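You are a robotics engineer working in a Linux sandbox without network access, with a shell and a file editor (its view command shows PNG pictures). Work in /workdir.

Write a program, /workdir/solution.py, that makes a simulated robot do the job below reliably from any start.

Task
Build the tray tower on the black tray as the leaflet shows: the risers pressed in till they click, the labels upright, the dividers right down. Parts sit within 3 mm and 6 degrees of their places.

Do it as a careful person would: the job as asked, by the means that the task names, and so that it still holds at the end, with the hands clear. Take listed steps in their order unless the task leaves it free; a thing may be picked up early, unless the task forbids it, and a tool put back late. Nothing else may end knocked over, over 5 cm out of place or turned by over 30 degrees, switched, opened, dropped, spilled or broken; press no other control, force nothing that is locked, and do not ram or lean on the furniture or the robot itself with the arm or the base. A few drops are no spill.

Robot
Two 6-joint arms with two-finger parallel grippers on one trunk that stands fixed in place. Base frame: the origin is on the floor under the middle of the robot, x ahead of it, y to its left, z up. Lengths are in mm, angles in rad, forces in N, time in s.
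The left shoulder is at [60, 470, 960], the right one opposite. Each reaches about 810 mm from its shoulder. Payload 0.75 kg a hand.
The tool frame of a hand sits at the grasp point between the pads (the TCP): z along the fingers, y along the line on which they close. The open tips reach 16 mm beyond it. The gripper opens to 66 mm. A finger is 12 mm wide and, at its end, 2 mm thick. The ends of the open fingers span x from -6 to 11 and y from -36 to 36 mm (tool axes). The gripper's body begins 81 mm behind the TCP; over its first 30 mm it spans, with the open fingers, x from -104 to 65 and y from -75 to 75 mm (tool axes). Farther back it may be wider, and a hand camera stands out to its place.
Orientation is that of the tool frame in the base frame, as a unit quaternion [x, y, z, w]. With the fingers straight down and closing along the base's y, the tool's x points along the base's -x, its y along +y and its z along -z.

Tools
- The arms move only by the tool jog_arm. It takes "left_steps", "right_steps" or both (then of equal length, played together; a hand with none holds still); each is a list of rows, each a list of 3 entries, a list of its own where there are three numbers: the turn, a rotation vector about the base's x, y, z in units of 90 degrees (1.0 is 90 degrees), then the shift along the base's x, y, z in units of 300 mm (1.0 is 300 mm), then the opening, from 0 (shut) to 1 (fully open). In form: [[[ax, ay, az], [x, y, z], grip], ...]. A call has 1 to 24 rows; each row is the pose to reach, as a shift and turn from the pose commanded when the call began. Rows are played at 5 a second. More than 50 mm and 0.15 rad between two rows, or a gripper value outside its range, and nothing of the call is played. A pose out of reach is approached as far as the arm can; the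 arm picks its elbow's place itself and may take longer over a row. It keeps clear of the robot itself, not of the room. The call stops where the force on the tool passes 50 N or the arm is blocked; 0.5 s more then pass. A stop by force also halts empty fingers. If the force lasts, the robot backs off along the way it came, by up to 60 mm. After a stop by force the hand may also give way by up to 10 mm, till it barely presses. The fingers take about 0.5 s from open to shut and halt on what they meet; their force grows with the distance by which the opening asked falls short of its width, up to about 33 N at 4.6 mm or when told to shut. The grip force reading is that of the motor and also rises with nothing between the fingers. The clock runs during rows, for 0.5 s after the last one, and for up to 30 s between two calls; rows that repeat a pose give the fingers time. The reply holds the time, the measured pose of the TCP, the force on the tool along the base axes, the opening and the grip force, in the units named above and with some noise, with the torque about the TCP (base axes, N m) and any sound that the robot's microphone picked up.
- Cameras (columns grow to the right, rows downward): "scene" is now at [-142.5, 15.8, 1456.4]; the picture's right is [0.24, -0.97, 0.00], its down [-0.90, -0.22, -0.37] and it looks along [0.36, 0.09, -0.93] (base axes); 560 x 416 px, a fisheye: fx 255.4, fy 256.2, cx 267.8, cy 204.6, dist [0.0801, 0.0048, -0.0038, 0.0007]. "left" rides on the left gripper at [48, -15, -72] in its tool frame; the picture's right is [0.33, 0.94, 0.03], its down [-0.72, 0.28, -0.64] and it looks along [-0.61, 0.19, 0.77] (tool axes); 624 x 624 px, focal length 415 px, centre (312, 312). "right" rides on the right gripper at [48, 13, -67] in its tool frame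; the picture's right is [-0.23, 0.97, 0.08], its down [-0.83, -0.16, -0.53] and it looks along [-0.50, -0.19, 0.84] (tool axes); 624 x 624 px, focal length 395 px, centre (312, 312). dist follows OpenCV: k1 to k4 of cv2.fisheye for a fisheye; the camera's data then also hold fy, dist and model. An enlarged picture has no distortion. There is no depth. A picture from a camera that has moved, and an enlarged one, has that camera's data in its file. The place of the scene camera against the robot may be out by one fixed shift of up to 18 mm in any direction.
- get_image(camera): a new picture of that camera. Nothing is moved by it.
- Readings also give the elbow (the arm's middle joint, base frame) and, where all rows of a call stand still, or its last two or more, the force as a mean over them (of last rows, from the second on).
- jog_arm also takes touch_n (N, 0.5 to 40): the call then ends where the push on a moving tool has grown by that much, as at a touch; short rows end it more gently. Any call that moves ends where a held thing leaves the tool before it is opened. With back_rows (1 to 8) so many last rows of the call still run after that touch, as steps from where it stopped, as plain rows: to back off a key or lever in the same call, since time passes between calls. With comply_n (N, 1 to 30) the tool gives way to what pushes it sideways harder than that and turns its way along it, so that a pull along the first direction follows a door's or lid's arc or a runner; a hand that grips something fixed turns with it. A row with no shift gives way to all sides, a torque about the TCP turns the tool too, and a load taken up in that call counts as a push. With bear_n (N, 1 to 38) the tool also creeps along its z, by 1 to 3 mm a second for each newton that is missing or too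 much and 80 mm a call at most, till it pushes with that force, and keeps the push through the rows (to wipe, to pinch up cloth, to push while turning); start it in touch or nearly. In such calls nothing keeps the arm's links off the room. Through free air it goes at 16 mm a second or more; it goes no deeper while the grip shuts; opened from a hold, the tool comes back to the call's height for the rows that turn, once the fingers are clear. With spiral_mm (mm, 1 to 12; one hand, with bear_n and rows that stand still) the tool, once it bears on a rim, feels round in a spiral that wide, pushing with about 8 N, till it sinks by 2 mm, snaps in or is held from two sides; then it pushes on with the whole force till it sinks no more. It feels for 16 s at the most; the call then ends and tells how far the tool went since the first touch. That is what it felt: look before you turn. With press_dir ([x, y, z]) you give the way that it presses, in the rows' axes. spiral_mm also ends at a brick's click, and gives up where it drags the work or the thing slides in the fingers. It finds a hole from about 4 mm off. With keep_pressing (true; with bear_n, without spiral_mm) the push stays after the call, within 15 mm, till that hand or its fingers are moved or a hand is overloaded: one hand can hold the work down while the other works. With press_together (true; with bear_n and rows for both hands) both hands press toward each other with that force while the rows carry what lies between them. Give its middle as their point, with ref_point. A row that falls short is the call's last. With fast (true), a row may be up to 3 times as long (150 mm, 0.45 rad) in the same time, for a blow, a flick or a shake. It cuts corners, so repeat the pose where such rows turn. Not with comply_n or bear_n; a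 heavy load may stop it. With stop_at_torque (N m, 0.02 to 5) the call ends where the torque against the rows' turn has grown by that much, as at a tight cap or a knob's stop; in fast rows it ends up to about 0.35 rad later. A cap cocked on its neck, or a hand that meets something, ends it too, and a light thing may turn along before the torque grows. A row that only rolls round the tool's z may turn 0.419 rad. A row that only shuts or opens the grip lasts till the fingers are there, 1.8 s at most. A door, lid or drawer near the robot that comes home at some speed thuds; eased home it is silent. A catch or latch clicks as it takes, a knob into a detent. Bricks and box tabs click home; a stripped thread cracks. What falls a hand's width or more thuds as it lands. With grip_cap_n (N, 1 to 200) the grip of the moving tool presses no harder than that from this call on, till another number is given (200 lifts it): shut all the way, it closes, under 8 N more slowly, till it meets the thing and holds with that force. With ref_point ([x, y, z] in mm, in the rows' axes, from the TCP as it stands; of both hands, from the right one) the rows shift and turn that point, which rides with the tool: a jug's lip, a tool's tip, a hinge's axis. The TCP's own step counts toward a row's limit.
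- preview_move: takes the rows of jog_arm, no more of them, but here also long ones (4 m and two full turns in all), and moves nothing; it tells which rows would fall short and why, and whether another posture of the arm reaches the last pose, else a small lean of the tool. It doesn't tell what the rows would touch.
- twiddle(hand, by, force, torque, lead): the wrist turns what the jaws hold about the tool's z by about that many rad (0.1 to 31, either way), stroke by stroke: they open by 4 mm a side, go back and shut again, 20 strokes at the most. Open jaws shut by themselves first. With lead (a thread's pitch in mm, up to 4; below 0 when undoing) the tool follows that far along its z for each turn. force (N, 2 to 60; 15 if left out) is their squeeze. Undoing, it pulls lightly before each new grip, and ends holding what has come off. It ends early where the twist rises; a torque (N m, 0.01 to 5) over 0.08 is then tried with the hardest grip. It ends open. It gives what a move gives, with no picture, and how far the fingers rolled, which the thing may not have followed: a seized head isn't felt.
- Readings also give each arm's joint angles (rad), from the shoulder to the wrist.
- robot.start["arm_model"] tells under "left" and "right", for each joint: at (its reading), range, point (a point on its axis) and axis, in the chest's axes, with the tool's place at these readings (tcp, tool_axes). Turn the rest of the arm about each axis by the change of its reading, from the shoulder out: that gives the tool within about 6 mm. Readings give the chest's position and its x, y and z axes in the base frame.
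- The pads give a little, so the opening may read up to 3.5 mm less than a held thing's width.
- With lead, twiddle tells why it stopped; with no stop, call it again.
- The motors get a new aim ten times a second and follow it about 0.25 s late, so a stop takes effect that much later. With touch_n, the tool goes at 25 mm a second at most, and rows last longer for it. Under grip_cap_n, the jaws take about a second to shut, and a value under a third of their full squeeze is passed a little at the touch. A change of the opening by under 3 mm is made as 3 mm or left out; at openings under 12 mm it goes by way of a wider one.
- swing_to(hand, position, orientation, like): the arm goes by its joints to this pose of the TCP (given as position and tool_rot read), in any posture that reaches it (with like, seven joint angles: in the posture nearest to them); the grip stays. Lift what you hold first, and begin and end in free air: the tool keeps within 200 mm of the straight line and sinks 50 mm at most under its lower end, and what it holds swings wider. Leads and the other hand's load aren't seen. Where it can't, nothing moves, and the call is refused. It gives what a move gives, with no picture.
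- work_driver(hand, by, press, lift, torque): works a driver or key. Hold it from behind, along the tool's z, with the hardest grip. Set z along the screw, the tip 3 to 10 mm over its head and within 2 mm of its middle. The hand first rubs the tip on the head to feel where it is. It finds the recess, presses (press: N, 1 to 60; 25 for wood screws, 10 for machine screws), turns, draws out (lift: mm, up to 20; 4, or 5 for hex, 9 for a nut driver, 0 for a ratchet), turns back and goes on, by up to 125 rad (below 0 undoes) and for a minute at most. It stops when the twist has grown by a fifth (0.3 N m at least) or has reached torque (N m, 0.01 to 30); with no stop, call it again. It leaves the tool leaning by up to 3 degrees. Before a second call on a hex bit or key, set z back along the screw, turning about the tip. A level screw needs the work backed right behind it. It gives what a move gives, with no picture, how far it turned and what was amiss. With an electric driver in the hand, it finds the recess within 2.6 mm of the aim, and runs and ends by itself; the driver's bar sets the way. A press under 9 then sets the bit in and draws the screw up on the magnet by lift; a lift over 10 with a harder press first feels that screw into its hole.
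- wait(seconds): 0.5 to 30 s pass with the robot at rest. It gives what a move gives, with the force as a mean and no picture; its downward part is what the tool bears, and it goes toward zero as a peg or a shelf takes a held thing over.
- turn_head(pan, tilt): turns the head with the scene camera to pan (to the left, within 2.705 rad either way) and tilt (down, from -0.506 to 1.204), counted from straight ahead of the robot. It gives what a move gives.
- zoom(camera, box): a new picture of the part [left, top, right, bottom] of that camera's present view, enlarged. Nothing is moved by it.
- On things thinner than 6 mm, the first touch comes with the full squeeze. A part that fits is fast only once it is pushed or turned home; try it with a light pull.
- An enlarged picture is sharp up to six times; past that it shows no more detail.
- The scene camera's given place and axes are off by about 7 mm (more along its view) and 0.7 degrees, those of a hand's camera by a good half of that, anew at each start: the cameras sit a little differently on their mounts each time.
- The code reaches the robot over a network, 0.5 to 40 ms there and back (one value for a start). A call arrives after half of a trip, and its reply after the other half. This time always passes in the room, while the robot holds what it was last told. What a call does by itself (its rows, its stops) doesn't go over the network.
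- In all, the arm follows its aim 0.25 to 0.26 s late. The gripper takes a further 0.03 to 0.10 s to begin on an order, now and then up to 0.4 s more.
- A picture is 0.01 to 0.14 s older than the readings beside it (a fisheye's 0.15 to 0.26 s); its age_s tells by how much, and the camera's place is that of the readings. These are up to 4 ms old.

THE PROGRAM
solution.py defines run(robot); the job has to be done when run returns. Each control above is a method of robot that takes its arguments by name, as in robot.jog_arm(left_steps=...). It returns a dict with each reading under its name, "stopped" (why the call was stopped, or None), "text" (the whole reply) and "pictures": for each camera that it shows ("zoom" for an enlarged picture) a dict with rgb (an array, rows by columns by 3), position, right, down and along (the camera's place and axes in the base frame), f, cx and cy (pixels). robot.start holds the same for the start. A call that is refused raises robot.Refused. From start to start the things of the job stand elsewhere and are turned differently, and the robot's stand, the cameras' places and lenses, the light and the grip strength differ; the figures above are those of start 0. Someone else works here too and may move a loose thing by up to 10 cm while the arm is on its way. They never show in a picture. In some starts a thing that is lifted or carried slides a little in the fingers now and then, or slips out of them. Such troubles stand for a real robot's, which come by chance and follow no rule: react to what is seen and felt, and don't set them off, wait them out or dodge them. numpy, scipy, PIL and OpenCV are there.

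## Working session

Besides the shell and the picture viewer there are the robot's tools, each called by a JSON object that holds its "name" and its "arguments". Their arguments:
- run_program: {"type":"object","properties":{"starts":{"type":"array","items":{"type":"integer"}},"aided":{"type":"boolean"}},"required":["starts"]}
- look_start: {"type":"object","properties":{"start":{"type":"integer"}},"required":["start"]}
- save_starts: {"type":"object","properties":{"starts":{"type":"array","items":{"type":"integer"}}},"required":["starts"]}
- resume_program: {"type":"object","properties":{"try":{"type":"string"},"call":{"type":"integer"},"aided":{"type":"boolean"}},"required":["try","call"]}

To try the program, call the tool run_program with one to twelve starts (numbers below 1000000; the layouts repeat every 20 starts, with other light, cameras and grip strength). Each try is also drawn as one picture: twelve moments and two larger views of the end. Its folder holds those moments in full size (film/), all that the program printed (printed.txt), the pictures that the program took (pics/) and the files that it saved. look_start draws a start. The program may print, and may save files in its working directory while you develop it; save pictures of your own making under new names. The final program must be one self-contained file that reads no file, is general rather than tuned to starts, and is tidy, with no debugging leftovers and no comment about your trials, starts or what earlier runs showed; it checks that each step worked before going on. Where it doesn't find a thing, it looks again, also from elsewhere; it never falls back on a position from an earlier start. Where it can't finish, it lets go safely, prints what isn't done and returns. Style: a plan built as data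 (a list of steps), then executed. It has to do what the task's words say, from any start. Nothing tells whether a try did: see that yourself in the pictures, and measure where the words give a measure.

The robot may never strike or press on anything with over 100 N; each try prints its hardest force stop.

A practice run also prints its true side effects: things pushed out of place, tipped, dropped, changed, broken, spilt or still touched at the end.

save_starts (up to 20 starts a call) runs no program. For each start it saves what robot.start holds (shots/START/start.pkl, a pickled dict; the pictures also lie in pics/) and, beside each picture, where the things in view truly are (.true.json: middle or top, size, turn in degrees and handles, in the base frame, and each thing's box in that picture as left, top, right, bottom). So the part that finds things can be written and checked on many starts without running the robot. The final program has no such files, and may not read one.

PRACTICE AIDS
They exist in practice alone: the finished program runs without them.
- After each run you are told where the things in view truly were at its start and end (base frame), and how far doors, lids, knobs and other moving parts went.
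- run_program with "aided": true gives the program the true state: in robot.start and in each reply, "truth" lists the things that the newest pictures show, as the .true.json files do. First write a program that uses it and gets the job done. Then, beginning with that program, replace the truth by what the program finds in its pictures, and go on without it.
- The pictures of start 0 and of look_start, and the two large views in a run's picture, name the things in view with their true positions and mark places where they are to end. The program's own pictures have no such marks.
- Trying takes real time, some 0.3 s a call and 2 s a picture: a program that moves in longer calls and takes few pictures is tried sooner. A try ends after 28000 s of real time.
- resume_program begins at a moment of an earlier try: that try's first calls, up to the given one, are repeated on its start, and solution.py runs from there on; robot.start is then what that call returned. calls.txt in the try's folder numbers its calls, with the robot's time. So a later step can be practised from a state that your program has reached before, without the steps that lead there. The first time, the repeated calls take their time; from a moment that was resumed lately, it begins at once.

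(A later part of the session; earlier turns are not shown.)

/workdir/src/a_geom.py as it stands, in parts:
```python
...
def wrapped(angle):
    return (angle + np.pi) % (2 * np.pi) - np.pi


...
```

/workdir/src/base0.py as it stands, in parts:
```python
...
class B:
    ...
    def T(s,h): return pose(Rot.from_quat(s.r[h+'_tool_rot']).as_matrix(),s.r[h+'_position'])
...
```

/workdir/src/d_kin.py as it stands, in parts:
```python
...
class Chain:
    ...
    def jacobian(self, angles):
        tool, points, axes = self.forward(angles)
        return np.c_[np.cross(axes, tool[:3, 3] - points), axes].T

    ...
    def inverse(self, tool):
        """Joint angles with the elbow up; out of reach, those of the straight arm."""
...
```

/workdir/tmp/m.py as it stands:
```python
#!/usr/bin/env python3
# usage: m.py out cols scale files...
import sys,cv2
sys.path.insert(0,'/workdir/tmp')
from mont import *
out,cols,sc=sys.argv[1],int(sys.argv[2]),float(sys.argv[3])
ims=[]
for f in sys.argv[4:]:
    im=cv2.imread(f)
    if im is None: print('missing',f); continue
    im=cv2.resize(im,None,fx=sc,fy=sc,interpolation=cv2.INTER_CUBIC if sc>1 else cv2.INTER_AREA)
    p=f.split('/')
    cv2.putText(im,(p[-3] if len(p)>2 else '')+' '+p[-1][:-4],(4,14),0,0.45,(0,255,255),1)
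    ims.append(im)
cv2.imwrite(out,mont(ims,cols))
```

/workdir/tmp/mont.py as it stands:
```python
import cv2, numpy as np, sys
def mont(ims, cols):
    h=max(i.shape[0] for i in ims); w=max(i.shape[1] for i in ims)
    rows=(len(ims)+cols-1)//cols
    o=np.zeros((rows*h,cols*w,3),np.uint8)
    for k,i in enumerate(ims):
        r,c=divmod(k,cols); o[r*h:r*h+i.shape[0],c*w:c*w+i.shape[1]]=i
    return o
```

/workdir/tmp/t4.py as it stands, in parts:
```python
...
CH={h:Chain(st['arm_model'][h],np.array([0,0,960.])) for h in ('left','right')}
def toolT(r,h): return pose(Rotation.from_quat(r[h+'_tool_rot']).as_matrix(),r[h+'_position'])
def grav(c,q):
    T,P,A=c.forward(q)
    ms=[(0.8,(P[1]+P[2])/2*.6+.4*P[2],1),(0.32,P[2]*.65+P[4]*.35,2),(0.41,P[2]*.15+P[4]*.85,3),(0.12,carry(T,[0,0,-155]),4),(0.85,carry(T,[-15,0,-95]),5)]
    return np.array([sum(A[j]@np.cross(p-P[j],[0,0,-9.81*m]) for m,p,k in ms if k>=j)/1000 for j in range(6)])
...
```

```bash
cd /workdir/tmp
cat > t5.py <<'E'
exec(open('t4.py').read().split("for d in ('e2_1'")[0])
for s in (1,23,32):
  M=pickle.load(open(f'/workdir/data/e2_{s}/moves.pkl','rb'))
  for h in CH:
    c=CH[h]; m=[x for x in M if x['h']==h]
    q=np.array([c.inverse(toolT(x['read'],h)) for x in m]); qc=np.array([c.inverse(x['cmd']) for x in m]); e=wrapped(qc-q)
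    tau=np.array([c.jacobian(a).T@np.r_[np.array(x['read'][h+'_force'])/1000,x['read'][h+'_moment']] for a,x in zip(q,m)])
    g=np.array([grav(c,a) for a in q]); ok=abs(e).max(1)<.05
    out=[]
    for j in range(6):
        A=np.c_[e[ok,j],g[ok,j],np.ones(ok.sum())]; k=np.linalg.lstsq(A,tau[ok,j],rcond=None)[0]; out.append(f"j{j} k={k[0]:.0f} g={k[1]:.2f} c={k[2]:.2f} res={np.std(A@k-tau[ok,j]):.2f}/{np.std(tau[ok,j]):.2f}")
    print(s,h,ok.sum(),' | '.join(out))
    if s==23 and h=='left':
        n=len(m)-64
        for i in list(range(6,n,2))+list(range(n,n+62)): print(i,((qc[i]-qc[i-1])*1000).round(0),((q[i]-q[i-1])*1000).round(1),(e[i]*1000).round(1),tau[i].round(2))
E
python t5.py
```

```text
1 left 92 j0 k=7 g=0.00 c=-0.05 res=0.32/0.32 | j1 k=24 g=0.07 c=-0.42 res=1.11/1.14 | j2 k=-83 g=-0.05 c=-0.50 res=2.36/2.55 | j3 k=-1 g=0.67 c=0.03 res=0.11/0.13 | j4 k=32 g=-0.48 c=0.05 res=1.83/1.85 | j5 k=1 g=-0.69 c=0.01 res=0.03/0.03
1 right 87 j0 k=-2 g=0.00 c=-0.03 res=0.24/0.24 | j1 k=-11 g=0.07 c=-0.16 res=0.67/0.70 | j2 k=-119 g=2.26 c=-9.06 res=1.39/1.86 | j3 k=0 g=0.06 c=0.02 res=0.10/0.10 | j4 k=50 g=1.04 c=0.75 res=1.03/1.13 | j5 k=1 g=0.84 c=-0.00 res=0.02/0.02
23 left 93 j0 k=-1 g=0.00 c=0.05 res=0.25/0.25 | j1 k=16 g=0.09 c=-0.48 res=1.12/1.15 | j2 k=-83 g=-1.96 c=7.28 res=2.32/2.64 | j3 k=-4 g=0.77 c=0.08 res=0.11/0.12 | j4 k=26 g=-2.33 c=0.56 res=1.84/1.90 | j5 k=0 g=-0.28 c=0.00 res=0.03/0.03
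6 [-553.  752. -515.  -66.  196.   19.] [-552.4  753.5 -487.3  -56.5  178.    13.5] [ -5.5  15.1 -23.7   2.    9.4  -5.9] [0.03 0.47 2.35 0.05 1.14 0.  ]
8 [ 156.    3. -162. -156.   43. -770.] [ 145.6   20.7 -181.7 -141.7   61.2 -775.3] [  6.5  -3.6 -16.  -14.1   2.8   1.7] [-0.12  0.84  0.92  0.05  0.52 -0.03]
10 [ 108.   30. -204.   11.   63. 1289.] [ 109.    17.  -204.1    1.    80.4 1293.3] [ -6.6  -3.1   0.2  20.1 -17.6 -16. ] [-0.06  0.74  3.04  0.02  1.77  0.  ]
12 [ 285. -212.  331.    7. -399. 2512.] [ 296.8 -168.   291.8  -20.2 -355.8 2518.8] [ -9.2 -36.5  21.   18.8 -35.1 -12.3] [-0.02  1.2   0.06  0.09 -0.4   0.01]
14 [  248.  -624.  1083.  -146.  -749. -1029.] [  234.5  -613.2  1061.7  -119.1  -749.5 -1055. ] [ 6.4 -4.7 -0.3 -7.9 -3.5  6.5] [ 0.01  0.21 -2.47 -0.13 -1.24 -0.03]
16 [  25. -248.  564.  -59. -513.  166.] [  22.7 -225.6  552.7  -59.3 -509.3  147.7] [  5.2 -21.8  -3.3 -11.8   3.5  16.5] [ 0.15  0.01 -2.87  0.11 -2.03  0.06]
18 [ 83. -15. -64. -88. 165. 223.] [ 79.9 -13.7 -51.5 -86.7 160.9 216.5] [  7.4 -15.6 -12.2  -9.4   6.1   9. ] [ 0.3   1.88  1.35  0.21 -0.11  0.04]
20 [ 544.    2.   28. -358.   88. 2737.] [ 553.3   -2.1   32.7 -388.7   86.3 2752.9] [ -7.5   5.7 -10.9  21.2  -8.1 -14.2] [-0.1   0.49  2.61 -0.03  1.36 -0.06]
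22 [ -63. -242.  238.  156. -159.  524.] [ -57.5 -216.5  210.4  147.2 -139.1  529.5] [-13.2 -18.2  11.8  27.6 -22.1 -22.8] [-0.    0.46 -2.05 -0.   -1.48 -0.05]
24 [  -13.    36.     5.  -212.   -48. -1430.] [  -14.3    37.1     4.4  -185.4   -56.7 -1448.4] [-2.9 -1.2 -0.9 -5.6 -0.8 -0.8] [ 0.04 -0.52 -1.53  0.11 -0.73  0.05]
26 [ 212.  263. -306.  -39.  345.  526.] [ 213.9  254.2 -290.6  -54.4  335.1  526.6] [ -1.3  12.7 -25.6   3.3  15.7   2.2] [-0.37  0.93  3.13  0.01  1.9   0.  ]
28 [  75.  114. -169.    0.   55.  468.] [  79.3  110.7 -156.8   -5.8   39.5  471.1] [ -5.4   7.8 -31.1   5.4  21.4  -5.2] [-0.08  1.75  3.86 -0.03  2.9  -0.05]
29 [  0.  18.  66.  -0. -85.   0.] [ -0.   17.   51.2  -0.1 -77.2   3.1] [ -5.4   9.2 -16.1   5.5  14.   -8.3] [-0.57 -1.75 -1.57 -0.16 -0.53 -0.  ]
30 [  0.  10. -19.   0.   9.   0.] [ 0.   8.  -1.5  0.   2.5  0. ] [ -5.4  11.5 -34.    5.4  20.7  -8.3] [-0.03  1.66  4.07  0.05  3.06  0.  ]
31 [  0.  11. -20.   0.   9.  -0.] [ -0.2  12.  -21.    0.    9.   -0.2] [ -5.3  10.1 -32.9   5.4  21.1  -8.1] [0.13 1.75 4.08 0.12 3.08 0.  ]
32 [  0.  11. -21.   0.  10.   0.] [ -0.1   8.6 -14.5   0.    6.   -0.1] [ -5.2  12.3 -39.    5.4  24.8  -8. ] [-0.03  1.66  3.9   0.05  2.98  0.  ]
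33 [  0.  11. -21.   0.  10.  -0.] [ -0.2   9.3 -18.4   0.    9.1  -0.2] [ -5.   14.2 -41.8   5.4  25.8  -7.8] [0.13 1.64 3.89 0.13 3.04 0.03]
34 [ -0.  12. -22.   0.  10.  -0.] [  0.7  11.8 -20.9  -0.9  10.8   0.7] [ -5.7  13.9 -43.    6.3  25.5  -8.5] [-0.19  2.19  4.15  0.04  3.04  0.05]
35 [  0.  12. -23.   0.  11.   0.] [ -0.4  11.2 -23.4   0.9  10.4  -0.6] [ -5.2  14.6 -42.4   5.4  26.   -7.9] [-0.26  2.71  4.56 -0.    3.26  0.  ]
36 [  0. -12.  23.  -0. -11.  -0.] [ 0.4  0.6  0.6 -0.  -1.2  0.4] [ -5.6   2.1 -20.1   5.4  16.2  -8.3] [ 0.44 -1.27 -2.16  0.24 -1.48  0.05]
37 [  0. -12.  22.  -0. -10.   0.] [ -0.7  -2.8  31.8  -0.  -15.5  -3.3] [ -4.9  -6.6 -29.9   5.4  21.3  -5. ] [ 0.22 -1.63 -3.84  0.15 -3.    0.03]
38 [  0. -11.  21.  -0. -10.   0.] [ 0.6 -0.1 16.9 -0.  -7.8  0.6] [ -5.4 -17.6 -25.5   5.4  19.   -5.6] [ 0.05 -1.5  -4.6   0.04 -3.8   0.02]
39 [  0. -11.  21.  -0. -10.  -0.] [-0.2 -9.6 15.7 -0.  -6.1 -0.2] [ -5.2 -18.9 -20.7   5.4  15.4  -5.4] [ 0.36 -0.96 -4.2   0.2  -3.65  0.04]
40 [  0. -11.  20.  -0.  -9.   0.] [  0.3 -13.2  21.4  -0.   -8.3   0.3] [ -5.5 -16.2 -22.1   5.5  14.2  -5.7] [ 0.04 -0.98 -4.29  0.09 -3.68  0.03]
41 [  0. -10.  19.  -0.  -9.  -0.] [ -0.3  -6.1  16.1  -0.  -10.   -0.2] [ -5.2 -20.4 -18.7   5.5  15.   -5.5] [-0.22 -0.97 -4.29  0.01 -3.64  0.05]
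42 [  0. -10.  19.  -0.  -9.  -0.] [  0.1 -11.   17.9  -0.   -6.9   0.1] [ -5.3 -19.4 -17.8   5.5  13.   -5.7] [ 0.01 -1.01 -4.26  0.06 -3.54  0.02]
43 [  0. -10.  18.  -0.  -9.   0.] [  0.3 -15.8  30.    0.9 -15.9   2.9] [ -5.6 -13.4 -29.3   4.5  20.3  -8.5] [ 0.15 -0.58 -4.04  0.14 -3.5   0.07]
44 [  0. -10.  18.  -0.  -8.   0.] [-0.1 -5.   8.8 -0.9 -2.   0.1] [ -5.6 -18.  -20.1   5.5  13.9  -8.7] [ 0.4  -1.41 -4.26  0.15 -3.24 -0.03]
45 [ 0. -9. 18. -0. -8.  0.] [-0.2 -4.9 11.2 -0.  -6.4 -0.2] [ -5.4 -22.5 -13.8   5.5  12.1  -8.5] [-0.02 -0.78 -4.02  0.06 -3.29  0.03]
46 [  0.   9. -18.   0.   8.  -0.] [0. 0. 0. 0. 0. 0.] [ -5.4 -13.1 -31.4   5.5  20.3  -8.5] [ 0.11  1.67  0.37  0.11 -0.61  0.01]
47 [  0.  10. -18.   0.   8.  -0.] [ -0.3  -0.6 -14.4   0.9   8.7  -3.2] [ -5.1  -3.  -35.    4.6  20.   -5.3] [0.16 2.24 2.71 0.11 1.34 0.01]
48 [ -0.  10. -18.   0.   9.  -0.] [  0.1  -0.2 -12.3  -0.9   5.3   0.3] [ -5.2   7.1 -41.2   5.5  23.4  -5.6] [0.2  2.31 3.2  0.16 1.77 0.02]
49 [  0.  10. -19.   0.   9.   0.] [  0.1   0.9 -18.3   0.    8.5   0.1] [ -5.4  16.2 -41.7   5.5  23.7  -5.7] [0.36 1.2  3.72 0.18 2.9  0.04]
50 [ 4.  0. -0. -0.  0.  4.] [ 0.1  2.1 -3.6  0.   1.5  0.1] [ -1.9  14.1 -38.1   5.5  22.2  -2.2] [-0.15  1.09  3.57  0.03  2.81 -0.02]
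51 [ 4.  0. -0. -0.  0.  4.] [ 1.2 -0.6 -0.8  0.   1.5  3.8] [  0.5  14.8 -37.4   5.5  20.8  -2.4] [-0.22  0.46  1.72 -0.04  1.37 -0.01]
52 [ 4.  0. -0. -0.  0.  4.] [ 5.8  0.4  0.2  0.  -0.6  5.8] [ -1.7  14.5 -37.8   5.4  21.5  -4.7] [-0.03  0.99  3.39  0.05  2.73 -0.01]
53 [ 4.  0. -0. -0.  0.  4.] [ 1.9  3.5 -6.6  0.9  5.8  1.7] [ -0.   11.1 -31.5   4.5  15.8  -2.8] [0.11 1.49 3.47 0.11 2.5  0.03]
54 [ 4.  0. -0. -0.  0.  4.] [ 4.2  0.3 -1.2 -0.9 -1.7  4.4] [ -0.7  11.  -30.5   5.4  17.7  -3.6] [-0.35  0.72  2.73 -0.08  2.26 -0.01]
55 [ 4.  0. -0. -0.  0.  4.] [ 4.8 -0.2  0.5 -1.8 -1.1  5.1] [ -1.9  11.4 -31.4   7.3  18.9  -5.1] [-0.66  0.63  1.39 -0.19  1.06 -0.04]
56 [-4. -0.  0.  0. -0. -4.] [0. 0. 0. 0. 0. 0.] [ -5.4  11.2 -31.    7.3  18.7  -8.7] [-0.29  1.44  3.32 -0.05  2.46  0.01]
57 [-4. -0.  0.  0. -0. -4.] [-1.7  0.5  0.1 -0.  -0.6 -1.6] [ -7.4  10.6 -30.8   7.3  19.2 -10.6] [0.26 0.65 1.72 0.17 1.33 0.01]
58 [-4. -0.  0.  0. -0. -4.] [-3.6  0.5 -1.3 -0.   0.8 -3.6] [ -7.4   9.9 -29.2   7.3  18.3 -10.6] [-0.16  0.68  1.86  0.02  1.43  0.01]
59 [-4. -0.  0.  0. -0. -4.] [-3.4  0.7 -2.3 -0.   1.6 -3.4] [ -7.5   9.1 -26.8   7.3  16.6 -10.8] [-0.15  1.58  3.75  0.01  2.77  0.04]
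60 [-4. -0.  0.  0. -0. -4.] [-4.5 -0.6  1.5 -0.  -0.9 -4.5] [ -6.6   9.7 -28.1   7.3  17.5  -9.8] [0.14 0.6  2.   0.1  1.61 0.  ]
61 [-4. -0.  0.  0. -0. -4.] [-3.4  0.3 -0.6 -0.   0.3 -3.4] [ -6.7   9.4 -27.5   7.3  17.2 -10. ] [ 0.09 -0.17  0.39  0.09  0.51 -0.  ]
62 [-4.  0. -0.  0.  0. -4.] [-2.8  0.4 -1.  -0.   0.6 -2.8] [ -7.5   9.  -26.5   7.3  16.6 -10.7] [ 0.11 -0.35  0.18  0.09  0.39  0.1 ]
63 [-4.  0. -0.  0.  0. -4.] [-3.1 -0.8  1.5 -0.  -0.7 -3.1] [ -7.9   9.9 -28.1   7.3  17.4 -11.2] [ 0.16 -0.25  0.26  0.08  0.43  0.01]
64 [-4.  0. -0.  0.  0. -4.] [-4.4 -0.2  0.6 -0.  -0.5 -4.4] [ -7.1  10.1 -28.9   7.3  18.  -10.4] [ 0.24  0.95  2.5   0.11  1.98 -0.  ]
65 [-4.  0. -0.  0.  0. -4.] [-4.5 -0.5  0.9 -0.  -0.4 -4.5] [ -6.2  10.7 -30.1   7.3  18.5  -9.4] [0.48 1.19 3.15 0.24 2.38 0.05]
66 [ 4. -0.  0. -0. -0.  4.] [ 0.1  0.3 -0.5  0.   0.3  0.1] [ -2.7  10.3 -29.3   7.3  18.2  -6. ] [ 0.24 -0.21  0.6   0.14  0.72  0.04]
67 [ 4. -0.  0. -0. -0.  4.] [ 0.9 -0.   0.1  0.  -0.   0.9] [ -0.1  10.3 -29.2   7.3  18.1  -3.3] [-0.11  0.84  2.22 -0.    1.72 -0.03]
68 [ 4. -0.  0. -0. -0.  4.] [ 4.1 -0.5  0.5  0.  -0.   4.1] [ -0.6  10.7 -29.6   7.3  18.1  -3.8] [ 0.33  0.48  2.18  0.12  1.85 -0.04]
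69 [ 4. -0.  0. -0. -0.  4.] [ 5.   1.6 -2.3  0.   0.7  4. ] [ -2.    9.1 -27.3   7.3  17.4  -4.3] [ 0.01  0.24  1.31  0.06  1.14 -0.01]
70 [ 0. -2. -4.  0.  5.  0.] [ 0.1 -0.4  0.7 -0.  -0.3  1. ] [ -2.1   7.9 -31.8   7.3  23.   -5.3] [ 0.09  0.66  1.33  0.08  0.84 -0.04]
71 [ 0. -2. -4.  0.  5.  0.] [-0.6  2.3 -8.3  0.9 13.2 -0.9] [ -1.4   4.1 -27.3   6.4  15.2  -4.5] [-0.05  1.73  3.28  0.05  2.21  0.02]
72 [ 0. -1. -4.  0.  5. -0.] [ 0.3  0.8 -2.6 -0.9  3.5  0.4] [ -1.7   1.8 -28.7   7.3  17.1  -4.9] [-0.52  1.72  2.96 -0.14  1.92 -0.01]
73 [ 0. -1. -4.  0.  5.  0.] [ 0.5 -3.2  4.   0.  -0.8  0.5] [ -2.2   3.5 -36.7   7.3  23.4  -5.4] [-0.19  1.59  2.24 -0.03  1.28 -0.01]
74 [ 0. -1. -4.  0.  6. -0.] [-0.6  0.3 -4.9  0.9  7.3 -0.8] [ -1.6   1.8 -35.9   6.4  21.5  -4.6] [0.47 2.07 2.69 0.25 1.48 0.  ]
75 [ 0. -1. -4.  0.  6. -0.] [ 0.6  1.2 -7.2 -0.9  7.9  0.7] [ -2.2  -0.7 -32.9   7.3  19.2  -5.3] [0.31 2.02 2.98 0.15 1.79 0.01]
76 [ 0.  1.  4. -0. -6.  0.] [-0.3 -1.1  2.   0.9 -2.7 -0.4] [ -1.9   1.8 -30.7   6.4  16.4  -4.8] [-0.02  0.04 -0.53  0.04 -0.44 -0.01]
77 [ 0.  1.  4. -0. -6.  0.] [-0.1  1.  -1.6  0.  -3.9 -0.1] [ -1.8   2.1 -25.    6.4  14.8  -4.8] [-0.16 -0.92 -1.04 -0.02 -0.44 -0.  ]
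78 [ 0.  1.  4. -0. -5. -0.] [ 0.1 -0.6  1.1  0.  -5.   0.1] [ -1.9   4.2 -22.    6.4  14.3  -4.9] [ 0.18 -0.88 -1.    0.07 -0.44  0.01]
79 [ 0.  1.  4. -0. -5.  0.] [ 0.  -0.1  2.9 -0.9 -5.5  0.2] [ -1.9   5.8 -21.    7.3  14.4  -5.1] [-0.05 -1.14 -1.35  0.   -0.68 -0.  ]
80 [ 0.  2.  4. -0. -5. -0.] [ 0.1 -1.7  3.1  0.  -5.9  0.2] [ -2.1   9.  -20.3   7.2  14.9  -5.2] [ 0.16 -1.54 -1.81  0.12 -0.86  0.03]
81 [ 0.  2.  4. -0. -5. -0.] [-0.6  2.1  6.2  0.9 -5.6 -0.7] [ -1.5   8.5 -22.7   6.4  15.2  -4.5] [ 0.2  -1.35 -1.99  0.12 -1.14  0.04]
82 [ 0.  2.  4. -0. -5.  0.] [ 0.1 -0.6  0.9  0.  -4.7  0.1] [ -1.5  10.7 -19.9   6.3  14.6  -4.6] [-0.01 -1.28 -1.29  0.03 -0.49 -0.  ]
83 [ 0.  2.  4. -0. -5. -0.] [ 0.4  0.7  8.4 -0.9 -7.4  0.6] [ -1.9  11.7 -24.8   7.3  16.7  -5.2] [-0.22 -2.06 -2.03 -0.02 -0.81 -0.01]
84 [ 0.  2.  4. -0. -5. -0.] [-0.3 -0.8  2.5  0.9 -3.5 -0.4] [ -1.6  14.2 -23.7   6.4  15.   -4.8] [ 0.53 -1.41 -0.28  0.23  0.56 -0.05]
85 [ 0.  2.  3. -0. -5.  0.] [-0.3  3.9  0.4 -0.  -4.3 -0.3] [ -1.3  12.  -20.7   6.4  14.1  -4.5] [-0.08 -1.9  -1.76 -0.03 -0.61 -0.02]
86 [ 0. -2. -3.  0.  5. -0.] [ 0.1 -0.4  0.7 -0.  -0.3  0.1] [ -1.5  10.6 -24.9   6.4  19.6  -4.6] [-0.04 -0.95 -0.36  0.02  0.09  0.  ]
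87 [ 0. -2. -4.  0.  5.  0.] [ 0.8  1.8 -3.  -0.9  7.5  1. ] [ -2.3   7.1 -25.4   7.3  17.3  -5.6] [-0.24  1.    2.36 -0.03  1.68 -0.02]
88 [ 0. -2. -4.  0.  5.  0.] [-0.  -3.5  6.3  0.9 -0.1 -0.2] [ -2.3   9.  -35.2   6.4  22.7  -5.5] [-0.11  1.69  2.83  0.    1.76  0.  ]
89 [ 0. -2. -4.  0.  5. -0.] [ 0.3 -0.1 -4.2 -0.9  6.1  0.4] [ -2.6   7.5 -34.8   7.3  21.9  -5.9] [-0.54  1.04  2.31 -0.14  1.63  0.  ]
90 [   0.   82. -561.    0.  480. -939.] [  -2.8   87.5 -580.3   17.3  490.3 -937.8] [  0.2   1.5 -15.6 -10.1  11.2  -6.8] [0.47 1.22 1.99 0.07 2.23 0.06]
23 right 87 j0 k=-3 g=0.00 c=0.01 res=0.25/0.25 | j1 k=-12 g=0.05 c=-0.17 res=0.85/0.87 | j2 k=-119 g=1.18 c=-3.77 res=1.75/2.09 | j3 k=-2 g=0.23 c=-0.02 res=0.11/0.12 | j4 k=22 g=-0.58 c=0.85 res=1.29/1.31 | j5 k=-0 g=-0.20 c=0.01 res=0.03/0.03
32 left 93 j0 k=-16 g=0.00 c=-0.01 res=0.34/0.34 | j1 k=12 g=0.05 c=-0.37 res=0.99/1.01 | j2 k=-88 g=-0.67 c=1.61 res=1.93/2.27 | j3 k=-5 g=0.32 c=0.00 res=0.13/0.13 | j4 k=51 g=-1.41 c=0.12 res=1.57/1.67 | j5 k=-0 g=0.27 c=-0.02 res=0.03/0.03
32 right 85 j0 k=11 g=0.00 c=-0.13 res=0.28/0.28 | j1 k=29 g=-0.05 c=0.67 res=1.15/1.20 | j2 k=-117 g=-1.20 c=3.55 res=2.21/2.62 | j3 k=-5 g=0.65 c=-0.11 res=0.10/0.11 | j4 k=41 g=-2.50 c=0.65 res=1.84/1.90 | j5 k=-0 g=0.38 c=-0.00 res=0.03/0.03
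```

```bash
cd /workdir; python - <<'E'
import json,glob,pickle,numpy as np
for s in range(20):
    a=json.load(open(glob.glob(f'shots/{s}/pics/*scene*.true.json')[0]))
    try: b=json.load(open(f'data/ov{s}/truth.json'))
    except Exception as e: print(s,'no'); continue
    if isinstance(a,dict): a=a.get('things',a)
    if isinstance(b,dict): b=b.get('things',b)
    out=[]
    for t in b:
        d=min([np.linalg.norm(np.array(t['centre'])-u['centre']) for u in a if u['name']==t['name']] or [-1])
        if d>2 or d<0: out.append((t['name'],t['centre'],round(d),t['yaw'],t['tilt']))
    print(s,len(a),len(b),out)
st=pickle.load(open('shots/1/start.pkl','rb'))
print({k:v for k,v in st['pictures']['left'].items() if k!='rgb'}); print(st['arm_model']['left']['range'])
for s in (5,11,15): print([(t['name'],t['centre'],t['yaw'],t['tilt']) for t in json.load(open(f'data/ov{s}/truth.json')) if 'div' in t['name']])
E
tmp/m.py tmp/b.png 4 0.7 data/ov{0,6,12,19}/pics/006_zoom.png data/ov{5,11,15,2}/pics/008_zoom.png
```

```text
0 16 16 []
1 16 16 []
2 16 16 []
3 16 16 []
4 16 16 [('tray riser', [620.0, 288.0, 800.0], 41, -160.0, 0), ('tray riser', [676.0, 212.0, 800.0], 43, 85.0, 0), ('divider holder', [398.0, -574.0, 759.0], -1, -102.0, 0)]
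5 16 16 []
6 16 16 []
7 16 11 []
8 16 15 [('oblong stamp', [408.0, 564.0, 775.0], 87, -21.0, 0)]
9 16 16 [('short divider', [569.0, -496.0, 768.0], 24, 5.0, 0)]
10 16 16 []
11 16 16 []
12 16 16 []
13 16 16 []
14 16 16 []
15 16 16 []
16 16 16 [('oblong stamp', [344.0, 566.0, 787.0], 140, -48.0, 0)]
17 16 11 [('oblong stamp', [419.0, 673.0, 779.0], -1, -88.0, 0)]
18 16 16 []
19 16 16 []
{'position': array([ 356.3,  259.6, 1082. ]), 'right': array([-0.2364,  0.97  ,  0.058 ]), 'down': array([0.7529, 0.1451, 0.6418]), 'along': array([ 0.6142,  0.1954, -0.7646]), 'f': 432.9, 'cx': 312.0, 'cy': 312.0, 'age_s': 0.018}
[[-3.05433, 3.05433], [-1.81514, 1.22173], [0.0, 0.0], [0.03491, 3.10669], [-3.05433, 3.05433], [-1.8326, 2.19911], [-3.05433, 3.05433]]
[('long divider', [617.0, -283.0, 767.0], 11.0, 0), ('short divider', [614.0, -319.0, 772.0], 11.0, 0), ('short divider', [618.0, -341.0, 772.0], 11.0, 0), ('short divider', [622.0, -363.0, 772.0], 11.0, 0)]
[('long divider', [566.0, -421.0, 760.0], 10.0, 0), ('short divider', [578.0, -460.0, 766.0], 4.0, 0), ('short divider', [580.0, -482.0, 766.0], 4.0, 0), ('short divider', [581.0, -505.0, 766.0], 4.0, 0)]
[('long divider', [398.0, -364.0, 757.0], 164.0, 0), ('short divider', [391.0, -405.0, 763.0], 165.0, 0), ('short divider', [385.0, -426.0, 763.0], 165.0, 0), ('short divider', [379.0, -448.0, 763.0], 165.0, 0)]
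```

View /workdir/tmp/b.png

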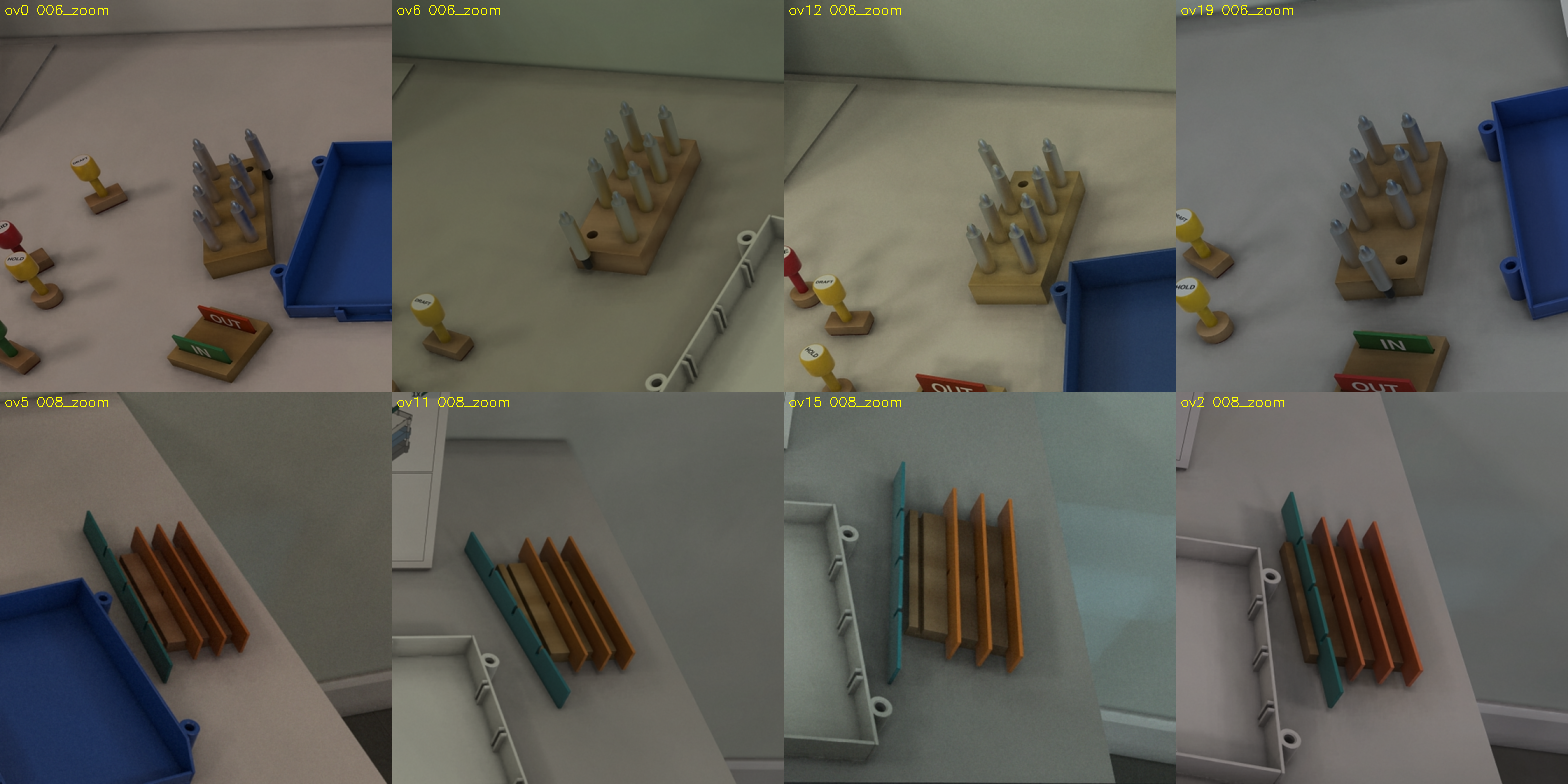

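```bash
cd /workdir; tmp/m.py tmp/b.png 3 0.95 data/e1/p0{08,09,10,11,12}_scene.png data/e1/p041_left.png; python - <<'E'
import json,glob,pickle,collections
seen=collections.defaultdict(set)
for d in ['data/e1','data/e2_1','data/e2_23','data/e2_32']:
  for r in pickle.load(open(d+'/rec.pkl','rb')):
    for t in r['truth']:
        if not any(k in t['name'] for k in ('stamp','memo','pen t')): seen[d,t['name']].add((tuple(t['size']),tuple(t['foot_top_z']))+((tuple(t['centre']),t['yaw']) if any(k in t['name'] for k in('rack','holder','leaf')) else ()))
for k,v in seen.items(): print(k,list(v)[:2])
E
```

```text
('data/e1', 'label plate') [((64.0, 3.0, 30.0), (760.0, 790.0))]
('data/e1', 'long divider') [((244.0, 3.0, 30.0), (760.0, 790.0))]
('data/e1', 'short divider') [((180.0, 3.0, 30.0), (760.0, 790.0))]
('data/e1', 'tray riser') [((14.0, 14.0, 80.0), (762.0, 842.0))]
('data/e2_1', 'label plate') [((64.0, 3.0, 30.0), (760.0, 790.0))]
('data/e2_1', 'long divider') [((244.0, 3.0, 30.0), (760.0, 790.0))]
('data/e2_1', 'short divider') [((180.0, 3.0, 30.0), (760.0, 790.0))]
('data/e2_1', 'tray riser') [((14.0, 14.0, 80.0), (762.0, 842.0))]
('data/e2_23', 'label plate') [((55.0, 3.0, 26.0), (755.0, 781.0))]
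('data/e2_23', 'long divider') [((212.0, 3.0, 26.0), (755.0, 781.0))]
('data/e2_23', 'short divider') [((156.0, 3.0, 26.0), (755.0, 781.0))]
('data/e2_23', 'tray riser') [((12.0, 12.0, 69.0), (756.0, 826.0))]
('data/e2_32', 'label plate') [((62.0, 3.0, 29.0), (747.0, 776.0))]
('data/e2_32', 'long divider') [((236.0, 3.0, 29.0), (747.0, 776.0))]
('data/e2_32', 'short divider') [((174.0, 3.0, 29.0), (747.0, 776.0))]
('data/e2_32', 'tray riser') [((13.0, 13.0, 77.0), (748.0, 826.0)), ((13.0, 13.0, 77.0), (749.0, 826.0))]
('data/e2_32', 'label holder') [((74.0, 72.0, 14.0), (741.0, 755.0), (416.0, 434.0, 748.0), -100.0)]
('data/e2_32', 'leaflet') [((433.0, 199.0, 274.0), (741.0, 1015.0), (738.0, -22.0, 878.0), -95.0)]
('data/e2_32', 'riser holder') [((68.0, 165.0, 27.0), (741.0, 768.0), (639.0, 420.0, 754.0), -89.0)]
('data/e2_32', 'divider holder') [((95.0, 134.0, 15.0), (741.0, 756.0), (516.0, -462.0, 749.0), -94.0)]
```

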